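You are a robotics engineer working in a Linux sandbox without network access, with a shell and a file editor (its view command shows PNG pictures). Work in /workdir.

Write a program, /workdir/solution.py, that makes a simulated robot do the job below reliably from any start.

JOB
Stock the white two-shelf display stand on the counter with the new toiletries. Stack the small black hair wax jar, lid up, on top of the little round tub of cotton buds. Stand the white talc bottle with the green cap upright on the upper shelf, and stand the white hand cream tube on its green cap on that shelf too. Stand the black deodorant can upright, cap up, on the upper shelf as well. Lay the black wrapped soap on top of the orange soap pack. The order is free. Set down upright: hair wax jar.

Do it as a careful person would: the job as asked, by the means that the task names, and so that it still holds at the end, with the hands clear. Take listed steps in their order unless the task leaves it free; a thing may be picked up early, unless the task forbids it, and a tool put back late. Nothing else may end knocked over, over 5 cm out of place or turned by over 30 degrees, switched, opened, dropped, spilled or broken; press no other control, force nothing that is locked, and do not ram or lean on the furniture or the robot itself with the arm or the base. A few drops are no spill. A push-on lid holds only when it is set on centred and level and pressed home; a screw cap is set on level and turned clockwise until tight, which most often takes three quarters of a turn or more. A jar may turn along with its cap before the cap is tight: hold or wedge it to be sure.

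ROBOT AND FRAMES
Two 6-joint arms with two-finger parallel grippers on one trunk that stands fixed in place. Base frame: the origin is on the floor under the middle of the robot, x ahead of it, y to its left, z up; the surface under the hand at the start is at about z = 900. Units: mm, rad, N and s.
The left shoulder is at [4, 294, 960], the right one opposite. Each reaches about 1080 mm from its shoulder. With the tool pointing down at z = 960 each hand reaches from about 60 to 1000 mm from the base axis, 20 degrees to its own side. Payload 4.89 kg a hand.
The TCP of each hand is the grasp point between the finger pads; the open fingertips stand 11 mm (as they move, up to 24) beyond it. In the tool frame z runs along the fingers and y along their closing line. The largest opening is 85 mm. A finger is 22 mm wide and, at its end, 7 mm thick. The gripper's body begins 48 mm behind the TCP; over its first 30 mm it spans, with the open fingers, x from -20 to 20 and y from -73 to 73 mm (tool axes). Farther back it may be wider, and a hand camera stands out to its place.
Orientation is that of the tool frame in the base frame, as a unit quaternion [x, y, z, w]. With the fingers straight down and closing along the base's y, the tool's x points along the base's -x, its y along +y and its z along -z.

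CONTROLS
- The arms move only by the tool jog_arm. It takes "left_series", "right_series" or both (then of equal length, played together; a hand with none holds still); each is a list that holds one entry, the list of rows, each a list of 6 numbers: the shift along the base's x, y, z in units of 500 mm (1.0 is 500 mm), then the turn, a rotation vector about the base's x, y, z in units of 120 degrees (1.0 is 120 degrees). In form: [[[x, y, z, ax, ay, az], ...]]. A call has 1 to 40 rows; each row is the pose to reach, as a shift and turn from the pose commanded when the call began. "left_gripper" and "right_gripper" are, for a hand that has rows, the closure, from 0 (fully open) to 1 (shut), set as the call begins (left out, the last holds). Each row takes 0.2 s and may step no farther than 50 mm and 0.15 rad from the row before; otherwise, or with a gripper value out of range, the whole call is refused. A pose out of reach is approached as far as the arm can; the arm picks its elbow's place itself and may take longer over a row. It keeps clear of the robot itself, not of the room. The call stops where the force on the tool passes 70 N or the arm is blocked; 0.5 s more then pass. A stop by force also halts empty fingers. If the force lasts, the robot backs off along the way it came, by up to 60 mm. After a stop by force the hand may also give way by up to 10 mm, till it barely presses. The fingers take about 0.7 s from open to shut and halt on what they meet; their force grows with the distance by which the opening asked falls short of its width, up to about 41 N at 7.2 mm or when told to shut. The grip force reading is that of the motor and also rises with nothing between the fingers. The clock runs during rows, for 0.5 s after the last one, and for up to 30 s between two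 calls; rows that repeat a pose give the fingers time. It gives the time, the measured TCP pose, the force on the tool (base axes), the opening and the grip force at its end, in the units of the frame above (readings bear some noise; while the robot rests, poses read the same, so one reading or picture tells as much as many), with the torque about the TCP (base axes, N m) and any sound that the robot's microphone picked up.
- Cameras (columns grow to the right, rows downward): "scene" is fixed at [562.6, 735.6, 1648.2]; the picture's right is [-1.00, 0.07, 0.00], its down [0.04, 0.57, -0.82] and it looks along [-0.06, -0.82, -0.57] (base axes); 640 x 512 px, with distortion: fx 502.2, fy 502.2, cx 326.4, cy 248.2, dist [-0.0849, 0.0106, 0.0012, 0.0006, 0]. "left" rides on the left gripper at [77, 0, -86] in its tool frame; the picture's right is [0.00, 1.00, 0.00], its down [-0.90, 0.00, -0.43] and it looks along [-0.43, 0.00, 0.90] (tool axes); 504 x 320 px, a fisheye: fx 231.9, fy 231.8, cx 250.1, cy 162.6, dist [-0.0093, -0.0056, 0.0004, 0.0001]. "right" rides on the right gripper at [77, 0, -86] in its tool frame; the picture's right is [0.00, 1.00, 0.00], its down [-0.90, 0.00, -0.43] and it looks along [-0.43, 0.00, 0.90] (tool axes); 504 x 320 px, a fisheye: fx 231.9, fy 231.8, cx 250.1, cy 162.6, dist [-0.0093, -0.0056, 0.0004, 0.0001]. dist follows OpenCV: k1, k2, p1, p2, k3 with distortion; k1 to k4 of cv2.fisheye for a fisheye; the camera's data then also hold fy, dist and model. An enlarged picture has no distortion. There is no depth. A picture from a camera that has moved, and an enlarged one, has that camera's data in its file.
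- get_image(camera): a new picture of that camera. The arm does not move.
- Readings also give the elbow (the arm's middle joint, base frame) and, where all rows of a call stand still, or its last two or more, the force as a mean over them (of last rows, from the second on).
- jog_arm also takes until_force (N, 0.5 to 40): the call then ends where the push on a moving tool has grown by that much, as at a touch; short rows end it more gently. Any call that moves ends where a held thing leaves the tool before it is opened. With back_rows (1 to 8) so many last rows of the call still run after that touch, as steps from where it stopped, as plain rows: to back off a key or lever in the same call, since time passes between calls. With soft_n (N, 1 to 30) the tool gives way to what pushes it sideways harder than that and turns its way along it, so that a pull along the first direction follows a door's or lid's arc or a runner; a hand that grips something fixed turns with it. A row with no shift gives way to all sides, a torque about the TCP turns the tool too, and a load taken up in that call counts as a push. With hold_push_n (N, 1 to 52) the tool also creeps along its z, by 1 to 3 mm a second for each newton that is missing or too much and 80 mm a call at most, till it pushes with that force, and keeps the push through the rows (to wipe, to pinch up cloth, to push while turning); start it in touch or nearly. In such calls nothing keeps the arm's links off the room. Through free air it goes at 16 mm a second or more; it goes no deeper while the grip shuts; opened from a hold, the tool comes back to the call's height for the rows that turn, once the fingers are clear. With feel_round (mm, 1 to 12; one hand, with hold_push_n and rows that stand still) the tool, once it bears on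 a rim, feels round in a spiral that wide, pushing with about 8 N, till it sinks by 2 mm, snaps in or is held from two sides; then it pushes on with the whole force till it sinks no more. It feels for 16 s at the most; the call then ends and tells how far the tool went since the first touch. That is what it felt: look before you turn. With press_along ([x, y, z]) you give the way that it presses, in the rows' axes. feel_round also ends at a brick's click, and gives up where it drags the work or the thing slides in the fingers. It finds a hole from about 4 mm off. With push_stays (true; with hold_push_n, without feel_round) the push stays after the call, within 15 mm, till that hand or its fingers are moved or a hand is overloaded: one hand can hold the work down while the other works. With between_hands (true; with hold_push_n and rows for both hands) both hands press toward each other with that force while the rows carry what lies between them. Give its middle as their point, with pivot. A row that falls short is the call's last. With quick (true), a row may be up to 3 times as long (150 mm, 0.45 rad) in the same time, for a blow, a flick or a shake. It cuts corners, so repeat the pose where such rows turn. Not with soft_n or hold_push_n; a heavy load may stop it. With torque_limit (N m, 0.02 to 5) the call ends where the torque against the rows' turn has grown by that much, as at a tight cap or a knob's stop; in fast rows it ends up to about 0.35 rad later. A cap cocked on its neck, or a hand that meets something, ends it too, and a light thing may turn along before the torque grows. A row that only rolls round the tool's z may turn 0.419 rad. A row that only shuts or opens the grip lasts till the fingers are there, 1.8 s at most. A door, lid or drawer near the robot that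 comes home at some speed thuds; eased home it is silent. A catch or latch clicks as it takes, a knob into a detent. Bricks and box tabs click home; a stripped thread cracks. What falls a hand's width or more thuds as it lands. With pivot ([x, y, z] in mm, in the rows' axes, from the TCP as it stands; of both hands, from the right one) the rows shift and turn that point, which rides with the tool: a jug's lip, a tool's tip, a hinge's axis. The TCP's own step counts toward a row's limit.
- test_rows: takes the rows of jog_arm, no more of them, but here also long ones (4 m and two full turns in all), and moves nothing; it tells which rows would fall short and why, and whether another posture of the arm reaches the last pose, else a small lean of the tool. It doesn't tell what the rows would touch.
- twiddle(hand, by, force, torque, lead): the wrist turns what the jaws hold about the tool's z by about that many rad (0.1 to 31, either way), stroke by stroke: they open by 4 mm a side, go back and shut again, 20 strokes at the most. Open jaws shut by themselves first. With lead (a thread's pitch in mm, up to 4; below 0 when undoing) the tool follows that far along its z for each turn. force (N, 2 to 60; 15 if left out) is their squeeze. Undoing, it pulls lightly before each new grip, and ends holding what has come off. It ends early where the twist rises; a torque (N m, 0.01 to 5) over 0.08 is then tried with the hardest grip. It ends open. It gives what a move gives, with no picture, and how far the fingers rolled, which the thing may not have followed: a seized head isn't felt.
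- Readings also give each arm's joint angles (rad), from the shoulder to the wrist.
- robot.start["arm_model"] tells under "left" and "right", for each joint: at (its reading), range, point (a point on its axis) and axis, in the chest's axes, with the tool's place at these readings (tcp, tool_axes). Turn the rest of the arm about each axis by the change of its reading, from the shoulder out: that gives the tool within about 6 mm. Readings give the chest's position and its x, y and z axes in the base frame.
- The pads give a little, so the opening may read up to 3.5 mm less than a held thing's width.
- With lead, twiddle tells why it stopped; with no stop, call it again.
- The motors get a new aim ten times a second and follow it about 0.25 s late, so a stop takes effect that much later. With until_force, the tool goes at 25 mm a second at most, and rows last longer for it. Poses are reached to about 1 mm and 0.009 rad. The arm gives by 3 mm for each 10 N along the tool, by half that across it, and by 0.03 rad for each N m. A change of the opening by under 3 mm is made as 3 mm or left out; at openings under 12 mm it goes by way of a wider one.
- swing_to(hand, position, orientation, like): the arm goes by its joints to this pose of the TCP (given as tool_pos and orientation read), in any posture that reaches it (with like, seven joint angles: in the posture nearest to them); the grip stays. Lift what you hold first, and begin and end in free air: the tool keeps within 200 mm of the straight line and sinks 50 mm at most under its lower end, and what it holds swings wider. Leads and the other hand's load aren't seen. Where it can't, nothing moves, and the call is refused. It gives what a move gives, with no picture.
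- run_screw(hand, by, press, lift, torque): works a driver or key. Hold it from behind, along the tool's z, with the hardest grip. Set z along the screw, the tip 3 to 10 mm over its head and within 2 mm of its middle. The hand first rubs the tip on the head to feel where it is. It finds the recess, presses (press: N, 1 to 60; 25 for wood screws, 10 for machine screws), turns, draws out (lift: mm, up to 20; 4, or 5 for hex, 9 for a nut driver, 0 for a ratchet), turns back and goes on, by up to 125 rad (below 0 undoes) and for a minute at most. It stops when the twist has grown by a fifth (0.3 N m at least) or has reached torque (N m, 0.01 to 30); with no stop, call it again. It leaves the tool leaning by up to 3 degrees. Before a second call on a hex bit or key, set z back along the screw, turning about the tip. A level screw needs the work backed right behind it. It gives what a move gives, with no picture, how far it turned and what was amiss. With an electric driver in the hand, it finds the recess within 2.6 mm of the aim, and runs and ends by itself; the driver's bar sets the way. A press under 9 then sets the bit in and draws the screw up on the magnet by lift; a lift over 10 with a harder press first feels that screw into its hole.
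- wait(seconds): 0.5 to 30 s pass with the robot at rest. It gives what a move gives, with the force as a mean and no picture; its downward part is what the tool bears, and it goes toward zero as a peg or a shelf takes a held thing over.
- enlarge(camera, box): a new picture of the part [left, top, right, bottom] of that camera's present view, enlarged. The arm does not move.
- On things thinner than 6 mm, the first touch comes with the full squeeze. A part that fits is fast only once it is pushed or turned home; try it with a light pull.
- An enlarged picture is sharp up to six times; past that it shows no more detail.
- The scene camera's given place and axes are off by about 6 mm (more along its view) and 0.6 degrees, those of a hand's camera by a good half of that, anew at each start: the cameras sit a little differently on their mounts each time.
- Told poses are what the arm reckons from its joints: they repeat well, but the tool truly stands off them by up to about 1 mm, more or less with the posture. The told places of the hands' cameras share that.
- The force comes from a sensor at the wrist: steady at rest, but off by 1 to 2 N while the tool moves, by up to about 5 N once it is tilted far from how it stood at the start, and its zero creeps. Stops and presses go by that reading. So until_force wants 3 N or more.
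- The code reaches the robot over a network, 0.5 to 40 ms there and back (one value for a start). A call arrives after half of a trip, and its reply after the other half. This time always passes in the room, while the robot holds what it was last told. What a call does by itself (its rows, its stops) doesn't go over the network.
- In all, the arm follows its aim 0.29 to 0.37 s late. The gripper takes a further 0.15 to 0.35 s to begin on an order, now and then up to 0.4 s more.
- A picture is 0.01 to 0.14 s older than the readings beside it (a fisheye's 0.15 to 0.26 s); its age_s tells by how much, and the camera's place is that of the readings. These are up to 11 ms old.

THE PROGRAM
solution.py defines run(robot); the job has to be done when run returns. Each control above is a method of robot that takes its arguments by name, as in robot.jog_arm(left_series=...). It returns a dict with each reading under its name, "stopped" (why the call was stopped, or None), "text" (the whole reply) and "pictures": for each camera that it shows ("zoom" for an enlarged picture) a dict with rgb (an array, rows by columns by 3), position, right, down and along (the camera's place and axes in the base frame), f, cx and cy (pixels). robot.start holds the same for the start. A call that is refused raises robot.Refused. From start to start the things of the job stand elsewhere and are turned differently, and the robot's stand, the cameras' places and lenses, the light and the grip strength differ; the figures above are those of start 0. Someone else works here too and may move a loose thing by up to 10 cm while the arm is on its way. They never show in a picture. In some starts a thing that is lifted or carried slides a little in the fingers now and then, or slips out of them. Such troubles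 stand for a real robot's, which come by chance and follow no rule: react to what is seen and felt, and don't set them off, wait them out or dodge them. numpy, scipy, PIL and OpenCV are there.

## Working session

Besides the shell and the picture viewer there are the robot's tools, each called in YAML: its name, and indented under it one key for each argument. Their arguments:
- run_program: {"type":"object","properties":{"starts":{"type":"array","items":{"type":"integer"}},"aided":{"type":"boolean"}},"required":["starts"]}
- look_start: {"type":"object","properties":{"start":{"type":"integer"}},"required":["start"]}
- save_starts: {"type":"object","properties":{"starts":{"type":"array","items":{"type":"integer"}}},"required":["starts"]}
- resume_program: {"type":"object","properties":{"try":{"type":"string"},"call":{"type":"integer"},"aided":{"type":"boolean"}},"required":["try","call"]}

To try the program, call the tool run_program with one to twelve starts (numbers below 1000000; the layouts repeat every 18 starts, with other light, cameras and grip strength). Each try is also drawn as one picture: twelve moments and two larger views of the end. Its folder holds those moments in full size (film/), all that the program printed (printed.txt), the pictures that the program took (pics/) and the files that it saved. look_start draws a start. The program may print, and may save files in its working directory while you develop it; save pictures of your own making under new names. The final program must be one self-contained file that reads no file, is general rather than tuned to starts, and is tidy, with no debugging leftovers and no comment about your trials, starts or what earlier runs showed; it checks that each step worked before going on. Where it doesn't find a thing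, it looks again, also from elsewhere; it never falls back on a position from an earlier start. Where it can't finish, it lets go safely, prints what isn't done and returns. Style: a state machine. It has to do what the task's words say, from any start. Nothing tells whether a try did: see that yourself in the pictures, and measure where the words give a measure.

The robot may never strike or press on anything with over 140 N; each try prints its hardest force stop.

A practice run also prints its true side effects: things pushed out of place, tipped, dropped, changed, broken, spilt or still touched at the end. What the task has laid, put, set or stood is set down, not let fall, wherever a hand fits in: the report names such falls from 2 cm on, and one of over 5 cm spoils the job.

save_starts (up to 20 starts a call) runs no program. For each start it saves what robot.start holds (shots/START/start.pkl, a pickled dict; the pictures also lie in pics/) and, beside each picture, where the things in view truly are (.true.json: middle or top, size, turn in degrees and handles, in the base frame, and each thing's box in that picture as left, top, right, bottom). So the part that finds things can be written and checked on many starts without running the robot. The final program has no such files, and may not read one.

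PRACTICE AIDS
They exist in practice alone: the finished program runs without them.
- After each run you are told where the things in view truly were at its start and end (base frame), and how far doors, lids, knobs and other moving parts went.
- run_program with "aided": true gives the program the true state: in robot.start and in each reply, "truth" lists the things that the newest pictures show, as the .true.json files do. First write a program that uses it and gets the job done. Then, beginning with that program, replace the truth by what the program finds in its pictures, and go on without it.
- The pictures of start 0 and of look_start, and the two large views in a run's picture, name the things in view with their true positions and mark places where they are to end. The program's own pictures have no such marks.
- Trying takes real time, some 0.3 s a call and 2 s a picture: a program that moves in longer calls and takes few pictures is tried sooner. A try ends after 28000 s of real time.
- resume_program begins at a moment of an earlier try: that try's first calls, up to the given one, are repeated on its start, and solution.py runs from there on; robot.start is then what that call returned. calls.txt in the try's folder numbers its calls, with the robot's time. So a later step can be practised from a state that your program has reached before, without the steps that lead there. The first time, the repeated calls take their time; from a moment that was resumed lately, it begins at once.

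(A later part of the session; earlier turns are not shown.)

```bash
cd /workdir; ls; ls runs | tail; cat runs/008_start54/log.txt; wc -l src/*.py dev/tracer.py
```

```text
__pycache__
dev
pics
prog.py
runs
shots
solution.py
src
start0
007_start39
007_start41
007_start42
007_start44
007_start45
007_start47
007_start49
007_start52
008_start54
008_start55
[0 t=0] find_stand  left gap 85.2 at [ 358.  151. 1399.]
[8 t=4] survey  right gap 85.2 at [ 520. -130. 1400.]
     found juice bottle c0.96 s0.69 =0.67 [ 530.  359. 1018.] lean0 yaw-11
     found soda can c0.88 s0.78 =0.69 [489. 456. 961.] lean0 yaw0
     found deodorant can c0.95 s0.86 =0.81 [511. 238. 924.] lean90 yaw-2 | true [506.0, 240.0, 924.0] t90 y90.0
     found talc bottle c0.87 s0.81 =0.70 [ 370. -421.  983.] lean0 yaw-6 | true [371.0, -420.0, 981.0] t0 y-10.0
     found hand cream tube c0.91 s0.77 =0.70 [571.  31. 970.] lean0 yaw15 | true [575.0, 32.0, 970.0] t0 y-167.0
     found orange soap pack c0.96 s0.81 =0.78 [ 733. -152.  929.] lean0 yaw-1 | true [736.0, -150.0, 929.0] t0 y90.0
     found wrapped soap c0.90 s0.81 =0.73 [ 539. -137.  917.] lean0 yaw128 | true [541.0, -137.0, 917.0] t0 y38.0
     found cotton bud tub c0.97 s0.68 =0.66 [ 781.  198. 1216.] lean0 yaw0 | true [786.0, 200.0, 1215.0] t0 y90.0
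     found hair wax jar c0.93 s0.92 =0.86 [438. 128. 929.] lean0 yaw0 | true [438.0, 130.0, 928.0] t0 y90.0
     stand [772.7   0. ] -0.1 errors {'left': [-4.7, 1.0, 6.0], 'right': [-5.2, 1.8, 9.2]} cpu 7.7
[22 t=24] choose  left gap 85.2 at [ 520.  390. 1400.]
     -> talc bottle left tilt 60 h 100 w 70 tool lean 60 cpu 0.3
[22 t=24] approach talc bottle left gap 85.2 at [ 520.  390. 1400.]
[23 t=37] aim talc bottle left gap 85.2 at [ 379. -337. 1044.]
     see talc bottle c0.85 s0.76 d0.7 a1 [ 370. -422.  983.] lean0 yaw-6 | true [371.0, -420.0, 981.0] t0 y-10.0
[24 t=37] reach talc bottle left gap 85.2 at [ 379. -337. 1044.]
     see talc bottle c0.76 s0.78 d2.3 a0 [ 370. -424.  983.] lean0 yaw-6 | true [371.0, -420.0, 981.0] t0 y-10.0
[26 t=40] grasp talc bottle left gap 85.2 at [ 371. -415. 1000.]
[28 t=44] carry talc bottle left gap 66.8 at [ 371. -415. 1030.]
[30 t=52] set_down talc bottle left gap 66.4 at [ 776. -178. 1302.]
     touch 1.5
[31 t=56] release talc bottle left gap 66.4 at [ 775. -178. 1276.]
[33 t=61] verify talc bottle left gap 85.2 at [ 684. -153. 1329.]
     see talc bottle c0.90 s0.71 d0.9 a4 [ 783. -181. 1257.] lean0 yaw71 | true [780.0, -180.0, 1255.0] t0 y67.0
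[34 t=61] choose talc bottle left gap 85.2 at [ 684. -153. 1329.]
     -> hand cream tube right tilt 50 h 52 w 41 tool lean 50 cpu 0.4
[34 t=61] approach hand cream tube left gap 85.2 at [ 684. -153. 1329.]
[36 t=72] aim hand cream tube right gap 73.2 at [ 589.  -38. 1010.]
     see hand cream tube c0.90 s0.78 d4.9 a2 [575.  30. 970.] lean0 yaw13 | true [575.0, 32.0, 970.0] t0 y-167.0
[37 t=72] reach hand cream tube right gap 73.2 at [ 589.  -38. 1010.]
     see hand cream tube c0.34 s0.83 d2.4 a0 [575.  32. 970.] lean0 yaw13 | true [575.0, 32.0, 970.0] t0 y-167.0
[39 t=74] grasp hand cream tube right gap 73.2 at [576.  27. 952.]
[41 t=78] carry hand cream tube right gap 47.2 at [576.  27. 982.]
[43 t=85] set_down hand cream tube right gap 47.2 at [ 780.  -59. 1254.]
     touch 0.2
[44 t=90] release hand cream tube right gap 47.2 at [ 780.  -59. 1226.]
[46 t=94] verify hand cream tube right gap 72.4 at [ 695.  -60. 1296.]
     see hand cream tube c0.80 s0.70 d1.9 a0 [ 784.  -59. 1244.] lean0 yaw-90 | true [786.0, -60.0, 1244.0] t0 y90.0
[47 t=94] choose hand cream tube right gap 72.4 at [ 695.  -60. 1296.]
     -> deodorant can left tilt 90 h 58 w 49 tool lean 0 cpu 0.5
[47 t=94] approach deodorant can right gap 72.4 at [ 695.  -60. 1296.]
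[49 t=104] aim deodorant can left gap 81.2 at [ 505.  238. 1024.]
     see deodorant can c0.86 s0.89 d2.1 a2 [513. 239. 924.] lean90 yaw0 | true [506.0, 240.0, 924.0] t90 y90.0
[50 t=104] reach deodorant can left gap 81.2 at [ 505.  238. 1024.]
     see deodorant can c0.69 s0.82 d0.7 a0 [513. 240. 924.] lean90 yaw0 | true [506.0, 240.0, 924.0] t90 y90.0
[52 t=106] grasp deodorant can left gap 81.2 at [507. 240. 934.]
[54 t=110] carry deodorant can left gap 48.4 at [507. 239. 964.]
[56 t=117] set_down deodorant can left gap 48.4 at [ 774.   80. 1259.]
     touch 1.0
[57 t=122] release deodorant can left gap 48.4 at [ 774.   80. 1233.]
[59 t=127] verify deodorant can left gap 80.9 at [ 664.   80. 1232.]
     see deodorant can c0.79 s0.90 d1.0 a0 [ 784.   80. 1238.] lean0 yaw-0 | true [783.0, 80.0, 1232.0] t0 y94.0
[60 t=127] choose deodorant can left gap 80.9 at [ 664.   80. 1232.]
     -> hair wax jar left tilt 40 h 32 w 47 tool lean 40 cpu 1.0
[60 t=127] approach hair wax jar left gap 80.9 at [ 664.   80. 1232.]
[61 t=131] aim hair wax jar left gap 80.9 at [ 377.  128. 1000.]
     see hair wax jar c0.88 s0.74 d3.4 a0 [441. 130. 929.] lean0 yaw0 | true [438.0, 130.0, 928.0] t0 y90.0
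[62 t=131] reach hair wax jar left gap 80.9 at [ 377.  128. 1000.]
     see hair wax jar c0.84 s0.67 d0.7 a0 [440. 130. 929.] lean0 yaw0 | true [438.0, 130.0, 928.0] t0 y90.0
[64 t=133] grasp hair wax jar left gap 80.9 at [439. 130. 932.]
[66 t=137] check_base hair wax jar left gap 46.4 at [439. 130. 962.]
     see cotton bud tub c0.99 s0.69 d6.1 a0 [ 787.  199. 1216.] lean0 yaw0 | true [786.0, 200.0, 1215.0] t0 y90.0
[68 t=142] carry hair wax jar left gap 46.4 at [ 680.  198. 1400.]
[69 t=144] set_down hair wax jar left gap 46.4 at [ 785.  199. 1320.]
     touch 1.1
[70 t=149] release hair wax jar left gap 46.4 at [ 785.  199. 1292.]
[72 t=154] verify hair wax jar left gap 79.2 at [ 714.  200. 1375.]
     see hair wax jar c0.84 s0.78 d1.8 a0 [ 786.  199. 1288.] lean0 yaw-0 | true [783.0, 198.0, 1287.0] t0 y85.0
[73 t=154] choose hair wax jar left gap 79.2 at [ 714.  200. 1375.]
     -> wrapped soap left tilt 32 h 26 w 64 tool lean 32 cpu 0.1
[73 t=154] approach wrapped soap left gap 79.2 at [ 714.  200. 1375.]
[74 t=158] aim wrapped soap left gap 85.2 at [ 508.  -98. 1002.]
     see wrapped soap c0.84 s0.73 d2.4 a0 [ 541. -137.  917.] lean0 yaw128 | true [541.0, -137.0, 917.0] t0 y38.0
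[75 t=158] reach wrapped soap left gap 85.2 at [ 508.  -98. 1002.]
     see wrapped soap c0.75 s0.65 d3.1 a0 [ 543. -140.  917.] lean0 yaw128 | true [541.0, -137.0, 917.0] t0 y38.0
[77 t=160] grasp wrapped soap left gap 85.2 at [ 541. -135.  926.]
[79 t=164] check_base wrapped soap left gap 64.0 at [ 540. -136.  956.]
     see orange soap pack c0.83 s0.79 d4.9 a2 [ 738. -150.  929.] lean0 yaw1 | true [736.0, -150.0, 929.0] t0 y90.0
[81 t=167] carry wrapped soap left gap 64.0 at [ 631. -150. 1083.]
[82 t=169] set_down wrapped soap left gap 64.0 at [ 736. -151.  999.]
     touch 0.4
[83 t=174] release wrapped soap left gap 64.0 at [ 736. -151.  972.]
[85 t=178] verify wrapped soap left gap 85.2 at [ 677. -151. 1065.]
     see wrapped soap c0.87 s0.71 d1.8 a1 [ 738. -152.  963.] lean0 yaw-178 | true [738.0, -151.0, 963.0] t0 y91.0
[86 t=178] choose wrapped soap left gap 85.2 at [ 677. -151. 1065.]
[86 t=178] survey wrapped soap left gap 85.2 at [ 677. -151. 1065.]
     kept? hair wax jar c0.90 s0.91 =0.82 d4.7 [ 781.  199. 1288.] lean0 yaw-0 | true [783.0, 198.0, 1287.0] t0 y85.0
     kept? wrapped soap c0.94 s0.69 =0.64 d0.7 [ 738. -152.  963.] lean0 yaw-179 | true [738.0, -151.0, 963.0] t0 y91.0
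     kept? hand cream tube c0.85 s0.76 =0.64 d0.3 [ 785.  -59. 1244.] lean0 yaw-88 | true [786.0, -60.0, 1244.0] t0 y90.0
     kept? talc bottle c0.91 s0.75 =0.69 d2.9 [ 781. -179. 1257.] lean0 yaw71 | true [780.0, -180.0, 1255.0] t0 y67.0
     kept? deodorant can c0.94 s0.91 =0.86 d2.4 [ 781.   81. 1238.] lean0 yaw-0 | true [783.0, 80.0, 1232.0] t0 y94.0
     kept? soda can c0.88 s0.78 =0.68 d0.0 [489. 456. 961.] lean0 yaw0
     kept? juice bottle c0.97 s0.69 =0.67 d0.7 [ 530.  360. 1018.] lean0 yaw-9
     stand [772.7   0. ] -0.1 errors {'left': [-4.7, 1.0, 6.0], 'right': [-5.2, 1.8, 9.2]} cpu 2.2
[99 t=196] choose wrapped soap right gap 85.2 at [ 520. -390. 1401.]
[99 t=196] finish wrapped soap right gap 85.2 at [ 520. -390. 1401.]
Done: talc bottle upright on the upper shelf
Done: hand cream tube on its cap on the upper shelf
Done: deodorant can upright on the upper shelf
Done: hair wax jar on the cotton bud tub
Done: wrapped soap on the orange soap pack
cpu 16
   94 src/a_geometry.py
  204 src/b_things.py
  136 src/c_arms.py
  328 src/d_planning.py
  278 src/e_vision.py
  145 src/g_body.py
  266 src/h_machine.py
   70 dev/tracer.py
 1521 total
```

```bash
cd /workdir; cat src/h_machine.py; cat dev/tracer.py
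```

```text
# ---------------------------------------------------------------- the state machine

# Where a hand looks from, as (x, y to its own side, tilt): over the counter, at the shelf (relative to
# the stand), and over the counter's end. A later round is used when an earlier one has missed something.
ROUNDS = (((520, 130, 0), (-230, 170, 22), (520, 390, 0)),
          ((440, 40, 10), (-330, 60, 32), (430, 480, 12)),
          ((600, 250, -12), (-190, 300, 18), (620, 470, -5)))
MOST_GRASPS, MOST_APPROACHES, MOST_SETBACKS = 7, 16, 25
EMPTY_GAP = 0.8


class Stocker:
    """Each state is a method that does one step, checks it and returns the next state."""

    def __init__(self, robot):
        self.body, self.world = Body(robot), World()
        self.eyes = Eyes(self.body, self.world)
        self.planner = Planner(self.body.arms, self.world, self.body.tool)
        self.task = self.grip = self.placing = None
        self.hand = HANDS[0]
        self.held_gap = None            # the opening at which the load was gripped; None with empty hands
        self.views, self.round = [], 0
        self.surveyed = False           # nothing has been handled since the last survey
        self.second_reach = False
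        self.grasps, self.approaches, self.setbacks = collections.Counter(), collections.Counter(), 0

    def run(self):
        state = self.find_stand
        while state:
            try:
                state = state()
            except Halted as reason:
                print(f"Setback: {reason}")
                self.setbacks += 1
                state = self.recover if self.setbacks < MOST_SETBACKS + 3 else None
        for task in TASKS:
            print(f"{'Done' if self.world.fulfils(task) else 'NOT DONE'}: {task.wording}")

    # ------------------------------------------------------------ moving

    def travel(self, hand, goal, opening=None):
        """Moves along a planned route, with the load if there is one."""
        self.hand, carrying = hand, self.held_gap is not None
        load = load_points(self.task.kind, self.grip.inside) if carrying else None
        obstacles = self.planner.obstacles(hand, (self.task.kind,) if carrying else ())
        for _ in range(4):
            route = self.planner.route(hand, self.body.tool(hand), goal, max(opening or 0, self.body.gap(hand)),
                                       obstacles, load)
            if route:
                return self.body.move(hand, route, 30.0 if carrying else 40.0, opening)
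        raise Halted(f"no route for the {hand} hand")

    def park(self, hand):
        if not self.body.is_at(hand, parked(hand)):
            self.travel(hand, parked(hand))

    def visit(self, hand, station, origin=(0.0, 0.0), height=1400.0):
        x, y, tilt = station
        self.travel(hand, tool_pose((origin[0] + x, origin[1] + self.body.arms[hand].side * y, height), 0, tilt), MAX_GAP)

    def check_load(self):
        if abs(self.body.gap(self.hand) - self.held_gap) > 8:
            raise Halted(f"the {self.task.kind.name} is no longer held as it was")

    def lose_sight(self):
        self.world.things.pop(self.task.kind, None)
        self.surveyed = False

    # ------------------------------------------------------------ looking round

    def find_stand(self):
        for hand in HANDS:
            self.visit(hand, ROUNDS[0][0] if self.round == 0 else ROUNDS[self.round][2])
            self.eyes.calibrate(hand)
            self.views.append(self.eyes.look_at_counter(hand))
        self.world.stand = find_stand(self.views)
        if self.world.stand is not None:
            self.views, self.round = [], 0
            return self.survey
        self.round += 1
        return self.find_stand if self.round < len(ROUNDS) else self.finish

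    def survey(self):
        inner, shelf, outer = ROUNDS[self.round]
        for hand in (self.hand, other_hand(self.hand)):
            self.park(other_hand(hand))
            self.visit(hand, inner)
            self.views.append(self.eyes.look_at_counter(hand))
            self.visit(hand, shelf, self.world.stand[:2, 3], 1450.0)
            self.eyes.calibrate(hand)
            self.views.append(self.eyes.look_at_shelf(hand))
            self.visit(hand, outer)
            self.views.append(self.eyes.look_at_counter(hand))
        if not self.world.things and (stand := fit_stand(self.views, self.world.stand)) is not None:
            self.world.stand = stand
        self.eyes.take_stock(self.views)
        self.round += 1
        if len(self.world.things) < len(KINDS) and self.round < len(ROUNDS):
            return self.survey
        self.views, self.round, self.surveyed = [], 0, True
        return self.choose

    def choose(self):
        waiting = [task for task in TASKS if self.world.knows(task) and not self.world.fulfils(task)
                   and self.grasps[task.kind] < MOST_GRASPS and self.approaches[task.kind] < MOST_APPROACHES]
        for task in waiting + [task.detour() for task in waiting]:
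            if grip := self.planner.plan(task):
                self.task, self.grip, self.second_reach = task, grip, False
                return self.approach
        return self.finish if self.surveyed else self.survey

    # ------------------------------------------------------------ taking a thing

    def grip_pose(self):
        return self.world.things[self.task.kind] @ self.grip.inside

    def approach(self):
        self.approaches[self.task.kind] += 1
        self.surveyed = False
        self.park(other_hand(self.grip.hand))
        self.travel(self.grip.hand, withdrawn(self.grip_pose(), Planner.STANDOFF), self.grip.opening)
        return self.aim

    def aim(self):
        kind = self.task.kind
        believed, sighting = self.world.things[kind], self.eyes.inspect(self.hand, kind)
        if sighting.support < 0.55 or sighting.colour < 0.5:
            self.lose_sight()
            return self.back_off
        self.world.things[kind] = sighting.pose
        if displacement(kind, believed, sighting.pose) > 8 or angle_between(believed, sighting.pose) > 12:
            return self.choose
        return self.reach

    def reach(self):
        """Brings the open fingers round the thing, and looks whether it has stayed where it was."""
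        kind, standoff = self.task.kind, withdrawn(self.grip_pose(), Planner.STANDOFF)
        self.body.move(self.hand, [standoff, self.grip_pose()], 20.0)
        sighting = self.eyes.inspect(self.hand, kind, turning=False)
        if self.second_reach or sighting.support > 0.5 and displacement(kind, self.world.things[kind], sighting.pose) < 8:
            return self.grasp
        self.second_reach = True
        self.body.move(self.hand, [standoff], 20.0)
        return self.aim

    def grasp(self):
        self.grasps[self.task.kind] += 1
        self.body.set_fingers(self.hand, 0.0)
        if abs(self.body.gap(self.hand) - self.grip.width) > 11:
            print(f"Missed the {self.task.kind.name}")
            self.lose_sight()
            return self.back_off
        self.held_gap = self.body.gap(self.hand)
        self.body.move(self.hand, [shifted(self.body.tool(self.hand), Planner.LIFT * UP)], 20.0)
        self.check_load()
        return self.check_base if self.task.onto else self.carry

    # ------------------------------------------------------------ setting it down

    def plan_placing(self):
        self.placing = self.planner.placing(self.task, self.grip)
        if self.placing is None:
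            raise Halted(f"no way to set the {self.task.kind.name} down")

    def check_base(self):
        """Carries the thing to where the camera sees past it what it is to be put on."""
        kind, base = self.task.kind, self.task.onto
        self.plan_placing()
        lookouts = [[backed(self.placing.tool, *way)] * 2 for way in ((100, 110), (130, 90), (100, 110, 60), (100, 110, -60))]
        self.travel(self.hand, self.planner.best_of(self.hand, lookouts, self.grip.width, self.planner.obstacles(self.hand, (kind,)),
                                                    load_points(kind, self.grip.inside))[0])
        self.check_load()
        self.world.things[kind] = self.body.tool(self.hand) @ np.linalg.inv(self.grip.inside)
        believed, sighting = self.world.things[base], self.eyes.inspect(self.hand, base)
        if sighting.support < 0.55 or sighting.colour < 0.5:
            del self.world.things[base]
            raise Halted(f"the {base.name} is not where it was")
        self.world.things[base] = sighting.pose
        return self.carry if displacement(base, believed, sighting.pose) < 8 else self.check_base

    def carry(self):
        self.plan_placing()
        if not self.task.onto:
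            self.travel(self.hand, self.placing.entry[0])
            self.body.move(self.hand, self.placing.entry[1:], 20.0)
        else:
            self.travel(self.hand, self.placing.entry[-1])
        self.check_load()
        return self.set_down

    def set_down(self):
        """Lowers the thing till it rests. A touch that comes early counts only if it is felt twice."""
        level, before = self.placing.tool[2, 3], np.inf
        for _ in range(4):
            touched = self.body.lower_to_touch(self.hand, level - 12)
            self.check_load()
            above = self.body.tool(self.hand)[2, 3] - level
            if not touched or above < 4 or before - above < 2.5:
                break
            before = above
        if touched and above < 24:
            return self.release
        self.body.move(self.hand, self.placing.entry[-1:], 20.0)
        raise Halted(f"the {self.task.kind.name} did not come to rest where it should")

    def release(self):
        self.body.set_fingers(self.hand, self.grip.opening)
        self.held_gap, self.world.things[self.task.kind] = None, self.placing.pose
        self.body.move(self.hand, self.placing.exit, 20.0)
        return self.verify

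    def verify(self):
        kind = self.task.kind
        sighting = self.eyes.inspect(self.hand, kind)
        if sighting.support < 0.5 or sighting.colour < 0.4 or displacement(kind, self.placing.pose, sighting.pose) > 14:
            self.lose_sight()
            return self.survey
        self.world.things[kind] = sighting.pose
        return self.choose

    # ------------------------------------------------------------ when something has gone wrong

    def recover(self):
        self.views, self.round, self.surveyed = [], 0, False
        if self.held_gap is None:
            return self.back_off
        self.body.rest()
        gap = self.body.gap(self.hand)
        if gap < EMPTY_GAP:
            self.lose_sight()
            return self.back_off
        if self.task.aside or abs(gap - self.held_gap) > 8 or self.setbacks >= MOST_SETBACKS:
            return self.put_down_here
        self.task = self.task.detour()
        return self.carry

    def put_down_here(self):
        """Lowers the load straight down, as far as the hand has room, and lets it go."""
        tool = self.body.tool(self.hand)
        way = interpolate([tool, shifted(tool, (COUNTER_Z - tool[2, 3]) * UP)], 5.0)
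        room = self.body.arms[self.hand].comfort(way, self.grip.opening, self.planner.obstacles(self.hand, (self.task.kind,)))
        self.body.lower_to_touch(self.hand, way[np.argmax(room < 0.1)][2, 3] + 5)
        self.lose_sight()
        return self.back_off

    def back_off(self):
        """Opens the fingers and takes the hand clear by the freest short way."""
        hand = self.hand
        opening = max(self.body.gap(hand), self.grip.opening if self.grip else 0.0)
        self.body.set_fingers(hand, opening)
        self.held_gap, tool = None, self.body.tool(hand)
        if tool[2, 3] < 1380:
            ways = [[tool, withdrawn(tool, 25), shifted(withdrawn(tool, 25), 110 * UP)], [tool, withdrawn(tool, 110)],
                    [tool, backed(tool, 110, 20)], [tool, withdrawn(tool, 40)]]
            self.body.move(hand, self.planner.best_of(hand, ways, opening, self.planner.obstacles(hand))[1:], 20.0)
        if self.setbacks >= MOST_SETBACKS:
            return self.finish
        return self.find_stand if self.world.stand is None else self.survey

    def finish(self):
        for hand in (self.hand, other_hand(self.hand)):
            self.park(hand)


def run(robot):
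    Stocker(robot).run()
"""dev wrapper: runs prog with logging (log.txt) and recording (rec.pkl); optional injected drops"""
import sys,pickle,time,traceback,io,contextlib; sys.path[:0]=['/workdir','/workdir/dev']
import prog
from prog import *
from aided import NAMES
STATES='find_stand survey choose approach aim reach grasp check_base carry set_down release verify recover put_down_here back_off finish'.split()
def fmt(k,p):
    if p is None: return 'None'
    return f"{middle(k,p).round(0)} lean{lean_of(p):.0f} yaw{heading_of(p[:3,2] if is_lying(p) else p[:3,0]):.0f}"
class Spy:
    def __init__(s,r): s.r=r; s.start=r.start; s.Refused=r.Refused; s.T={}; s.n=0; s.hook=None; s.note(r.start,'start')
    def note(s,rep,what):
        for t in rep.get('truth') or []: s.T[t['name']]=t
        if rep.get('stopped') and 'as much as was asked' not in rep['stopped']: print('   stop:',s.n,rep['stopped'])
        for l in rep['text'].split('\n'):
            if any(w in l for w in('sound','short','heard','thud')): print('   text:',s.n,l[:200])
    def __getattr__(s,n):
        def f(**k):
            s.n+=1
            rep=s.hook(n,k) if s.hook else None
            rep=rep or getattr(s.r,n)(**k); s.note(rep,n); return rep
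        return f
def main(robot,setup=None):
    spy=Spy(robot); S=Stocker(spy); rec=[]; cur=['']; t00=time.process_time()
    def tr(k):
        t=spy.T.get(NAMES.get(k)); return f" | true {t['centre']} t{t['tilt']} y{t['yaw']}" if t else ''
    for name in STATES:
        def wrap(name=name,f=getattr(S,name)):
            def g():
                cur[0]=name; t0=time.process_time(); h=S.hand
                print(f"[{spy.n} t={S.body.reading['time']:.0f}] {name} {S.task.kind.name if S.task else ''}{' ASIDE' if S.task and S.task.aside else ''} {h} gap {S.body.gap(h)} at {S.body.tool(h)[:3,3].round(0)}")
                r=f()
                if name=='choose' and r is S.approach: g_=S.grip; print(f"     -> {S.task.kind.name} {g_.hand} tilt {180-lean_of(g_.inside):.0f} h {g_.inside[2,3]:.0f} w {g_.width:.0f} tool lean {180-lean_of(S.grip_pose()):.0f} cpu {time.process_time()-t0:.1f}")
                if name=='set_down' : print(f"     touch {S.body.tool(h)[2,3]-S.placing.tool[2,3]:.1f}")
                if name=='survey':
                    print(f"     stand {S.world.stand[:2,3].round(1)} {heading_of(S.world.stand[:3,0]):.1f} errors {({h:e.round(1).tolist() for h,e in S.eyes.errors.items()})} cpu {time.process_time()-t0:.1f}")
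                return r
            return g
        setattr(S,name,wrap())
    look=S.eyes.look; pic=S.eyes.picture; last=[None]
    def picture(h,p): last[0]=pic(h,p); return last[0]
    def look2(h,p):
        v=look(h,p)
        rec.append(dict(tag=cur[0],kind=S.task.kind.name if S.task else '',call=spy.n,raw=(h,last[0]),truth=dict(spy.T),tools={a:S.body.tool(a) for a in HANDS},gaps={a:S.body.gap(a) for a in HANDS},
            cast={a:(S.eyes.casts.get(a,np.zeros(2)),S.eyes.errors.get(a,np.zeros(3))) for a in HANDS},stand=S.world.stand,things={k.name:p for k,p in S.world.things.items()}))
        return v
    S.eyes.look=look2; S.eyes.picture=picture
    insp=S.eyes.inspect
    def inspect(h,k,turning=True):
        b=S.world.things[k]; s=insp(h,k,turning)
        print(f"     see {k.name} c{s.colour:.2f} s{s.support:.2f} d{displacement(k,b,s.pose):.1f} a{angle_between(b,s.pose):.0f} {fmt(k,s.pose)}{tr(k)}"); return s
    S.eyes.inspect=inspect
    if not hasattr(prog,'_orig'): prog._orig=(prog.search,prog.refine)
    osearch,orefine=prog._orig; depth=[0]
    def search(v,k,*a):
        depth[0]+=1; s=osearch(v,k,*a); depth[0]-=1
        print(f"     found {k.name} c{s.colour:.2f} s{s.support:.2f} ={s.score:.2f} {fmt(k,s.pose)}{tr(k)}"); return s
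    def refine(v,k,p,*a):
        s=orefine(v,k,p,*a)
        if not depth[0] and cur[0]=='survey': print(f"     kept? {k.name} c{s.colour:.2f} s{s.support:.2f} ={s.score:.2f} d{displacement(k,p,s.pose):.1f} {fmt(k,s.pose)}{tr(k)}")
        return s
    prog.search,prog.refine=search,refine
    if setup: setup(S,spy,cur)
    out=sys.stdout
    with open('log.txt','w') as f, contextlib.redirect_stdout(f):
        try: S.run()
        except Exception: traceback.print_exc(file=f); print('CRASH',file=out)
        finally: print('cpu',round(time.process_time()-t00)); pickle.dump(rec,open('rec.pkl','wb'))
    print(''.join(l for l in open('log.txt') if l.startswith(('NOT','Setback','Missed')))[:500])
def run(robot): main(robot)
```

```bash
cd /workdir; cat src/a_geometry.py src/b_things.py src/c_arms.py
```

```text
"""Stocks the two-shelf display stand: a state machine over model-based vision and grasp planning."""
import collections
import functools
import heapq
import itertools
from dataclasses import dataclass, field, replace

import cv2
import numpy as np
from scipy.ndimage import gaussian_filter1d, maximum_filter1d
from scipy.spatial.transform import Rotation

HANDS = ("left", "right")
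COUNTER_Z = 900.0
UP = np.array([0.0, 0.0, 1.0])
SLIDING = ((1, 0, 0, 0), (0, 1, 0, 0))


# ---------------------------------------------------------------- poses (4 x 4, mm and degrees)

def frame(position=(0, 0, 0), rotation=None):
    pose = np.eye(4)
    pose[:3, 3] = position
    if rotation is not None:
        pose[:3, :3] = rotation
    return pose


def turn(axis, degrees):
    return frame(rotation=Rotation.from_euler(axis, degrees, degrees=True).as_matrix())


def shifted(pose, by):
    moved = np.array(pose)
    moved[..., :3, 3] += by
    return moved


def apply(pose, points):
    """Points (n x 3) taken through one pose or through a stack of poses."""
    return points @ np.swapaxes(pose[..., :3, :3], -1, -2) + pose[..., None, :3, 3]


def grid_points(*axes):
    return np.stack(np.meshgrid(*axes, indexing="ij"), axis=-1).reshape(-1, len(axes)).astype(float)


def spread(places, poses):
    """Each of the poses shifted to each of the places."""
    result = np.tile(poses, (len(places), 1, 1, 1))
    result[:, :, :3, 3] += places[:, None]
    return result.reshape(-1, 4, 4)


def tool_pose(position, heading=0.0, tilt=0.0):
    """Fingers raised by `tilt` from straight down towards `heading`, their closing line level."""
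    return frame(position) @ turn("z", heading) @ turn("y", 180.0 - tilt)


def heading_of(vector):
    return float(np.degrees(np.arctan2(vector[1], vector[0])))


def lean_of(pose):
    return float(np.degrees(np.arccos(np.clip(pose[2, 2], -1, 1))))


def is_lying(pose):
    return abs(pose[2, 2]) < 0.7


def difference(start, end):
    """The shift and the rotation vector that lead from one pose to another, in base axes."""
    return end[:3, 3] - start[:3, 3], Rotation.from_matrix(end[:3, :3] @ start[:3, :3].T).as_rotvec()


def angle_between(start, end):
    return float(np.degrees(np.linalg.norm(difference(start, end)[1])))


def interpolate(waypoints, step, angle=0.1):
    """Poses along straight legs through the waypoints, the first one left out."""
    poses = []
    for start, end in zip(waypoints, waypoints[1:]):
        shift, rotvec = difference(start, end)
        count = int(max(1, np.ceil(np.linalg.norm(shift) / step), np.ceil(np.linalg.norm(rotvec) / angle)))
        shares = np.arange(1, count + 1)[:, None] / count
        leg = np.tile(np.eye(4), (count, 1, 1))
        leg[:, :3, :3] = Rotation.from_rotvec(shares * rotvec).as_matrix() @ start[:3, :3]
        leg[:, :3, 3] = start[:3, 3] + shares * shift
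        poses.append(leg)
    return np.concatenate(poses)


# ---------------------------------------------------------------- the things, their shapes and their colours

BLACK, GREY, WHITE, WOOD, ORANGE, GREEN, PALE_GREEN, PURPLE, UNSEEN = range(9)
WOOD_TONE = np.array([0.12, -0.17])     # the counter's redness and blueness against white


@dataclass(frozen=True, eq=False)
class Kind:
    """A thing's shape in its own frame: origin under its middle, z up, x along its longer side.

    Each part is convex: a stack of rounded rectangles (z, half x, half y, corner radius).
    """
    name: str
    parts: tuple
    colours: tuple          # bands from the origin on: (where it ends, the share of each colour)
    mark: tuple             # the point by which it is spotted, and the colours there
    rests: tuple            # the ways in which it can lie, standing first
    symmetry: int = 180     # it looks the same after this turn about z; 0 for round things
    band_axis: int = 2

    @property
    def height(self):
        return self.parts[-1][-1][0]

    def section(self, z):
        """Half x, half y and corner radius at a height."""
        rings = np.array(sorted(ring for part in self.parts for ring in part))
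        return [float(np.interp(z, rings[:, 0], rings[:, k])) for k in (1, 2, 3)]


def disc(z, radius):
    return z, radius, radius, radius


def ring_points(ring, count):
    z, a, b, radius = ring
    angle = (np.arange(count) + 0.5) * 2 * np.pi / count
    cos, sin = np.cos(angle), np.sin(angle)
    return np.c_[np.sign(cos) * (a - radius) + radius * cos, np.sign(sin) * (b - radius) + radius * sin,
                 np.full(count, z)]


def lying(height, roll=0.0, rise=0.0):
    """Rests on its side with its own z towards +x, its foot's middle at `height`."""
    return frame((0, 0, height)) @ turn("y", 90.0 - rise) @ turn("z", roll)


STANDING = np.eye(4)

TALC = Kind("talc bottle",
            (((0, 31, 19.5, 12), (4, 35, 23.5, 15), (122, 35, 23.5, 15), (130, 31, 22, 15), disc(140, 18)),
             (disc(141, 22), disc(166, 22))),
            ((70, {WHITE: 7, WOOD: 3}), (140, {WHITE: 9, WOOD: 1}), (166, {PALE_GREEN: 18, GREEN: 1, WHITE: 1})),
            ((0, 0, 155), PALE_GREEN, GREEN), (STANDING, lying(23.5, 90), lying(35)))
TUBE = Kind("hand cream tube",
            ((disc(0, 19), disc(21, 19)),
             (disc(21, 19.5), (50, 20.5, 19, 19), (75, 23, 14.5, 14.5)),
             ((75, 23, 14.5, 14.5), (116, 29, 2, 2), (140, 31, 1, 1))),
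            ((32, {GREEN: 5, PALE_GREEN: 3, BLACK: 1, WOOD: 1}), (65, {GREEN: 4, PALE_GREEN: 2, WHITE: 2, WOOD: 2}),
             (140, {WHITE: 14, WOOD: 4, PALE_GREEN: 1, GREEN: 1})),
            ((0, 0, 20), GREEN, PALE_GREEN), (STANDING, lying(19.5, 90)))
JAR = Kind("hair wax jar",
           ((disc(0, 21), disc(3, 23.5), disc(30, 23.5), disc(38, 19)), (disc(42, 21.5), disc(58, 21.5))),
           ((40, {BLACK: 9, GREY: 1}), (58, {BLACK: 6, GREY: 4})),
           ((0, 0, 29), BLACK), (STANDING, lying(23.5, 0, -2), lying(58, 0, -90)), symmetry=0)
CAN = Kind("deodorant can",
           ((disc(0, 23), disc(3, 24.5), disc(128, 24.5)),),
           ((44, {BLACK: 8, GREY: 2}), (82, {PURPLE: 7, BLACK: 3}), (128, {BLACK: 9, GREY: 1})),
           ((0, 0, 64), BLACK, PURPLE), (STANDING, lying(24.5)), symmetry=0)
SOAP = Kind("wrapped soap",
            (((16, 56, 32, 1), (18, 56, 32, 1)),
             ((0, 41, 26, 5), (7, 47, 31, 8), (27, 47, 31, 8), (34, 41, 26, 5))),
            ((20, {WHITE: 7, BLACK: 2, GREY: 1}), (40, {WHITE: 5, BLACK: 3, GREY: 2}), (60, {BLACK: 7, GREY: 2, WHITE: 1})),
            ((48, 0, 20), BLACK), (STANDING,), band_axis=0)
PACK = Kind("orange soap pack",
            (((16, 50, 27.5, 1), (18, 50, 27.5, 1)),
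             ((0, 35, 21, 5), (7, 41, 26.5, 8), (27, 41, 26.5, 8), (34, 35, 21, 5))),
            ((25, {ORANGE: 8, WOOD: 2}), (34, {ORANGE: 6, WOOD: 2, WHITE: 2})),
            ((30, 0, 25), ORANGE), (STANDING,))
TUB = Kind("cotton bud tub",
           ((disc(0, 25), disc(3, 27.5), disc(58, 27.5), disc(66, 23)), (disc(69, 26), disc(85, 26))),
           ((85, {WHITE: 9, GREY: 1}),),
           ((0, 0, 40), WHITE), (STANDING,), symmetry=0)
JUICE = Kind("juice bottle",
             (((0, 37, 37, 18), (165, 37, 37, 18), disc(205, 19)), (disc(219, 20.5), disc(236, 20.5))),
             ((205, {ORANGE: 6, WOOD: 3, WHITE: 1}), (236, {ORANGE: 1})),
             ((0, 0, 228), ORANGE), (STANDING,), symmetry=90)
SODA = Kind("soda can", ((disc(0, 33), disc(122, 33)),),
            ((121, {GREEN: 3, PALE_GREEN: 3, WOOD: 3, WHITE: 1}), (122, {WHITE: 8, GREY: 1, PALE_GREEN: 1})),
            ((0, 0, 70), GREEN, PALE_GREEN), (STANDING,), symmetry=0)
KINDS = (JUICE, SODA, CAN, TALC, TUBE, PACK, SOAP, TUB, JAR)


def middle(kind, pose):
    return apply(pose, np.array([[0, 0, kind.height / 2]]))[..., 0, :]


def displacement(kind, start, end):
    return float(np.linalg.norm(middle(kind, end) - middle(kind, start)))


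def reversed_pose(kind, pose):
    """The pose with the thing's foot and top exchanged."""
    return pose @ frame(kind.height * UP) @ turn("x", 180)


def board(x, y, z):
    """A box between the given bounds, as (pose, parts)."""
    half = (x[1] - x[0]) / 2, (y[1] - y[0]) / 2, 0.0
    return frame((np.mean(x), np.mean(y), 0)), (((z[0], *half), (z[1], *half)),)


# The stand's frame: origin under the middle of its base, x towards its back.
LOWER_SHELF, UPPER_SHELF, STAND_TOP = 12.0, 274.0, 400.0
SHELF_FRONT, SHELF_BACK, SHELF_SIDE = -60.0, 88.0, 288.0
STAND_BOARDS = (board((-100, 100), (-300, 300), (0, LOWER_SHELF)),
                board((SHELF_FRONT, SHELF_BACK), (-SHELF_SIDE, SHELF_SIDE), (UPPER_SHELF - 12, UPPER_SHELF)),
                board((SHELF_FRONT, 100), (SHELF_SIDE, 300), (0, STAND_TOP)),
                board((SHELF_FRONT, 100), (-300, -SHELF_SIDE), (0, STAND_TOP)),
                board((SHELF_BACK, 100), (-300, 300), (0, STAND_TOP)))
STAND_EDGES = [((-100, -300, 0), (-100, 300, 0)), ((100, -300, STAND_TOP), (100, 300, STAND_TOP)),
               ((SHELF_FRONT, -280, UPPER_SHELF - 12), (SHELF_FRONT, 280, UPPER_SHELF - 12)),
               *(edge for y in (-300, 300) for edge in (((-100, y, LOWER_SHELF), (SHELF_FRONT, y, LOWER_SHELF)),
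                                                        ((SHELF_FRONT, y, LOWER_SHELF), (SHELF_FRONT, y, STAND_TOP)),
                                                        ((SHELF_FRONT, y, STAND_TOP), (100, y, STAND_TOP))))]
WALL = board((140, 400), (-2000, 2000), (-900, 2000))
COUNTER = board((200, 1500), (-2000, 2000), (0, COUNTER_Z))
UNEXPLORED = board((300, 1500), (-2000, 2000), (0, 1330))
TRUNK = (board((-150, 170), (-520, 520), (0, 800)), board((-125, -45), (-40, 40), (0, 2000)))


class Obstacle:
    """A placed shape, widened by the doubt about its place."""

    def __init__(self, pose, parts, doubt=0.0):
        self.inverse = np.linalg.inv(pose)
        self.parts = [np.array(part, float) for part in parts]
        self.doubt = doubt

    def distance(self, points):
        x, y, z = np.moveaxis(points @ self.inverse[:3, :3].T + self.inverse[:3, 3], -1, 0)
        nearest = np.inf
        for rings in self.parts:
            a, b, radius = (np.interp(z, rings[:, 0], rings[:, k]) for k in (1, 2, 3))
            across = corner_distance(np.abs(x) - a + radius, np.abs(y) - b + radius) - radius
            nearest = np.minimum(nearest, corner_distance(across, np.maximum(rings[0, 0] - z, z - rings[-1, 0])))
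        return nearest - self.doubt

    def hit(self, origin, rays):
        """How many times each ray's length lies between the origin and the parts' boxes."""
        origin = self.inverse[:3, :3] @ origin + self.inverse[:3, 3]
        rays = rays @ self.inverse[:3, :3].T + 1e-9
        nearest = np.inf
        for rings in self.parts:
            a, b = rings[:, 1:3].max(axis=0)
            low, high = ([-a, -b, rings[0, 0]] - origin) / rays, ([a, b, rings[-1, 0]] - origin) / rays
            enter, leave = np.minimum(low, high).max(axis=-1), np.maximum(low, high).min(axis=-1)
            nearest = np.minimum(nearest, np.where((enter < leave) & (enter > 0), enter, np.inf))
        return nearest


def corner_distance(u, v):
    return np.where((u > 0) & (v > 0), np.hypot(u, v), np.maximum(u, v))


def slices(part, spacing):
    """A part's rings at even heights from its foot to its top."""
    rings = np.array(part, float)
    heights = np.linspace(rings[0, 0], rings[-1, 0], 2 + int((rings[-1, 0] - rings[0, 0]) / spacing))
    return np.c_[(heights, *(np.interp(heights, rings[:, 0], rings[:, k]) for k in (1, 2, 3)))]


@functools.cache
def hull_corners(part):
    return np.concatenate([ring_points(ring, 24) for ring in part])


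@functools.cache
def skin(kind):
    """A few points that span a thing's surface."""
    return np.concatenate([ring_points(ring, 8) for part in kind.parts for ring in slices(part, 30)])


@functools.cache
def patches(kind):
    """Points spread evenly over a thing's surface, their normals, and their colour bands."""
    around = ring_points(disc(0, 1), 10)
    points, normals = [], []
    for part in kind.parts:
        rings = slices(part, 12)
        for lower, upper in zip(rings, rings[1:]):
            z, a, b, radius = (lower + upper) / 2
            points.append(np.clip(1.4 * around, -1, 1) * [a - radius, b - radius, 0] + radius * around + z * UP)
            slope = np.abs(around[:, :2]) @ (lower - upper)[1:3] / (upper[0] - lower[0])
            normals.append((around + slope[:, None] * UP) / np.hypot(1, slope)[:, None])
        for (z, a, b, _), way in ((part[0], -UP), (part[-1], UP)):
            points += [around * [a, b, 0] * share + z * UP for share in (0.35, 0.7, 0.92)]
            normals += [np.tile(way, (len(around), 1))] * 3
    points, normals = np.concatenate(points), np.concatenate(normals)
    outside = Obstacle(STANDING, kind.parts).distance(points + 6 * normals) > 1
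    bands = np.searchsorted([end for end, _ in kind.colours], np.abs(points[:, kind.band_axis]))
    return points[outside], normals[outside], bands[outside]


# ---------------------------------------------------------------- the arms as spheres

MAX_GAP = 85.0
# Edges of an open finger that the hand's camera sees, in the tool frame with y counted from the pad.
FINGER_EDGES = (((-11, 0.1, -22), (-11, 0.1, 4)), ((-6, 0.1, 11), (6, 0.1, 11)), ((11, 5.9, 0), (11, 5.9, 5)),
                ((9.6, 1, 9.6), (9.6, 5, 9.6)), ((9.6, 1.5, 9.6), (9.6, 4.5, 9.6)))


def other_hand(hand):
    return HANDS[1 - HANDS.index(hand)]


def fingertip(gap):
    return np.sqrt(57.0 ** 2 - (gap / 2 - 5.0) ** 2) - 32.0


def hand_boxes(pose, gap):
    """The palm and the fingers, as they hide things from a camera."""
    side, tip = gap / 2, fingertip(gap)
    boxes = [board((-22, 22), (-75, 75), (-80, -47))]
    for sign in (-1, 1):
        boxes += [board((-14, 14), np.sort(sign * np.array([side - 3, side + 11])), (-50, tip + 2)),
                  board((-20, 20), np.sort(sign * np.array([side - 4, side + 34])), (-50, tip - 27))]
    return [Obstacle(pose @ place, parts) for place, parts in boxes]


def hand_spheres(gap):
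    """Rows of (x, y, z, radius, wished clearance) in the tool frame, at a finger opening."""
    side, tip = gap / 2, fingertip(gap)
    rows = [(x, s * (side + 3.5), tip - back, 3.5, 6) for x in (-7.5, 7.5) for s in (-1, 1) for back in (3.5, 19, 34)]
    for s in (-1, 1):
        rows += [(0, s * (side + 10), tip - 27, 9, 8), (0, s * (side + 14), tip - 46, 13, 8),
                 (0, s * (0.6 * side + 30), -62, 18, 10), (0, s * 38, -84, 22, 10)]
        rows += [(x, s * 18, -57, 9, 6) for x in (-11, 11)]
        rows += [(-48, s * 10, z, 14, 10) for z in (-92, -118)]
    rows += [(x, 0, -57, 9, 6) for x in (-11, 11)]
    rows += [(83, 0, -98, 23, 10), (55, 0, -108, 10, 10)]
    rows += [(0, 0, -112, 40, 10)] + [(0, 0, z, 43, 20) for z in (-145, -180, -215, -250, -268)]
    return np.array(rows, float)


class Arm:
    """Closed-form kinematics of one arm in its elbow-up posture, from the robot's own model."""

    def __init__(self, start, hand):
        model = start["arm_model"][hand]
        point = np.array(model["point"]) + start["chest position"]
        axis = np.array(model["axis"])
        tcp = np.array(model["tcp"]) + start["chest position"]
        self.hand = hand
        self.side = 1.0 if hand == "left" else -1.0
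        self.base = point[0]
        self.upper = np.linalg.norm(np.cross(point[3] - point[1], axis[1]))
        self.fore = np.linalg.norm(np.cross(point[4] - point[3], axis[1]))
        self.offset = abs((point[6] - point[0]) @ axis[1])
        self.link = abs((point[6] - point[5]) @ axis[5])
        self.tool = abs((tcp - point[5]) @ axis[6])

    def posture(self, poses):
        """For a stack of tool poses: ease (1 well inside the joints' limits, under 0 outside them),
        the tool's roll, and the ends and radius of each link."""
        along = poses[:, :3, 2]
        wrist = poses[:, :3, 3] - self.tool * along
        out = wrist - self.base
        radial = np.maximum(np.hypot(out[:, 0], out[:, 1]), self.offset + 1)
        pan = np.arctan2(out[:, 1], out[:, 0]) + self.side * np.arcsin(self.offset / radial)
        ahead = np.c_[np.cos(pan), np.sin(pan), 0 * pan]
        normal = np.c_[-np.sin(pan), np.cos(pan), 0 * pan]
        link = np.cross(along, normal)
        square = np.linalg.norm(link, axis=1)
        link /= np.maximum(square, 1e-6)[:, None]
        knuckle = wrist - self.link * link
        far, high = np.sum((knuckle - self.base) * ahead, axis=1), knuckle[:, 2] - self.base[2]
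        reach = np.hypot(far, high)
        spread = (reach ** 2 + self.upper ** 2 - self.fore ** 2) / (2 * reach * self.upper)
        lift = np.arctan2(high, far) + np.arccos(np.clip(spread, -1, 1))
        elbow = self.base + self.upper * (np.cos(lift)[:, None] * ahead + np.sin(lift)[:, None] * UP)
        across = poses[:, :3, 0]
        roll = np.arctan2(np.sum(np.cross(-link, across) * along, axis=1), -np.sum(link * across, axis=1))
        ease = np.min([(self.upper + self.fore - 6 - reach) / 30, (reach - 170) / 80, (far - 20) / 80,
                       (square - 0.25) / 0.25, (3.02 - np.abs(roll)) / 0.2, (radial - 170) / 60,
                       (1.9 - np.abs(pan)) / 0.3, (np.sum(link * ahead, axis=1) + 0.6) / 0.4], axis=0)
        inward = -self.side * normal
        links = [(self.base + 135 * inward, elbow + 135 * inward, 58), (elbow + 150 * inward, elbow, 62),
                 (elbow, knuckle - 127 * inward, 44), (knuckle - 147 * inward, knuckle, 43), (knuckle, wrist, 43)]
        return ease, roll, links

    def spheres(self, poses, gap):
        """Centres (poses x spheres x 3), radii and wished clearances of the hand and the links."""
        own = hand_spheres(gap)
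        centres, radii, wishes = [apply(poses, own[:, :3])], [own[:, 3]], [own[:, 4]]
        for (start, end, radius), count in zip(self.posture(poses)[2], (7, 3, 10, 5, 3)):
            shares = np.linspace(0, 1, count)[None, :, None]
            centres.append(start[:, None] + shares * (end - start)[:, None])
            radii.append(np.full(count, radius))
            wishes.append(np.full(count, 30.0))
        return np.concatenate(centres, axis=1), np.concatenate(radii), np.concatenate(wishes)

    def obstacles(self, pose):
        """The resting arm, for the other one to keep clear of."""
        links = [(start[0], end[0], radius) for start, end, radius in self.posture(pose[None])[2]]
        links.append((*apply(pose, np.array([[0, 0, -230.0], [0, 0, -50.0]])), 80))
        return [rod(start, end, radius) for start, end, radius in links]

    def comfort(self, poses, gap, obstacles, load=None):
        """For each pose, the tightest clearance as a share of the wished one; under 0 it collides."""
        poses = poses.reshape(-1, 4, 4)
        result = self.posture(poses)[0]
        live = np.flatnonzero(result > 0)
        if not len(live):
            return result
        centres, radii, wishes = self.spheres(poses[live], gap)
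        hand = len(hand_spheres(gap))
        if load is not None:
            centres = np.concatenate([apply(poses[live], load), centres], axis=1)
            radii, wishes = np.r_[np.zeros(len(load)), radii], np.r_[np.full(len(load), 10.0), wishes]
            hand += len(load)
        room = np.min([obstacle.distance(centres) for obstacle in obstacles], axis=0)
        for start, end, radius in self.posture(poses[live])[2][:3] + [(self.base - 200 * UP, self.base, 80)]:
            room[:, :hand] = np.minimum(room[:, :hand], segment_distance(centres[:, :hand], start, end) - radius - 35)
        result[live] = np.minimum(result[live], np.min((room - radii) / wishes, axis=1))
        return result


def rod(start, end, radius):
    length = np.linalg.norm(end - start)
    rotation = Rotation.align_vectors([(end - start) / length], [UP])[0].as_matrix()
    return Obstacle(frame(start, rotation), ((disc(-radius, radius), disc(length + radius, radius)),))


def segment_distance(points, start, end):
    start, span = np.atleast_2d(start)[:, None], np.atleast_2d(end - start)[:, None]
    share = np.clip(np.sum((points - start) * span, axis=-1) / np.sum(span * span, axis=-1), 0, 1)
    return np.linalg.norm(points - start - share[..., None] * span, axis=-1)
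```

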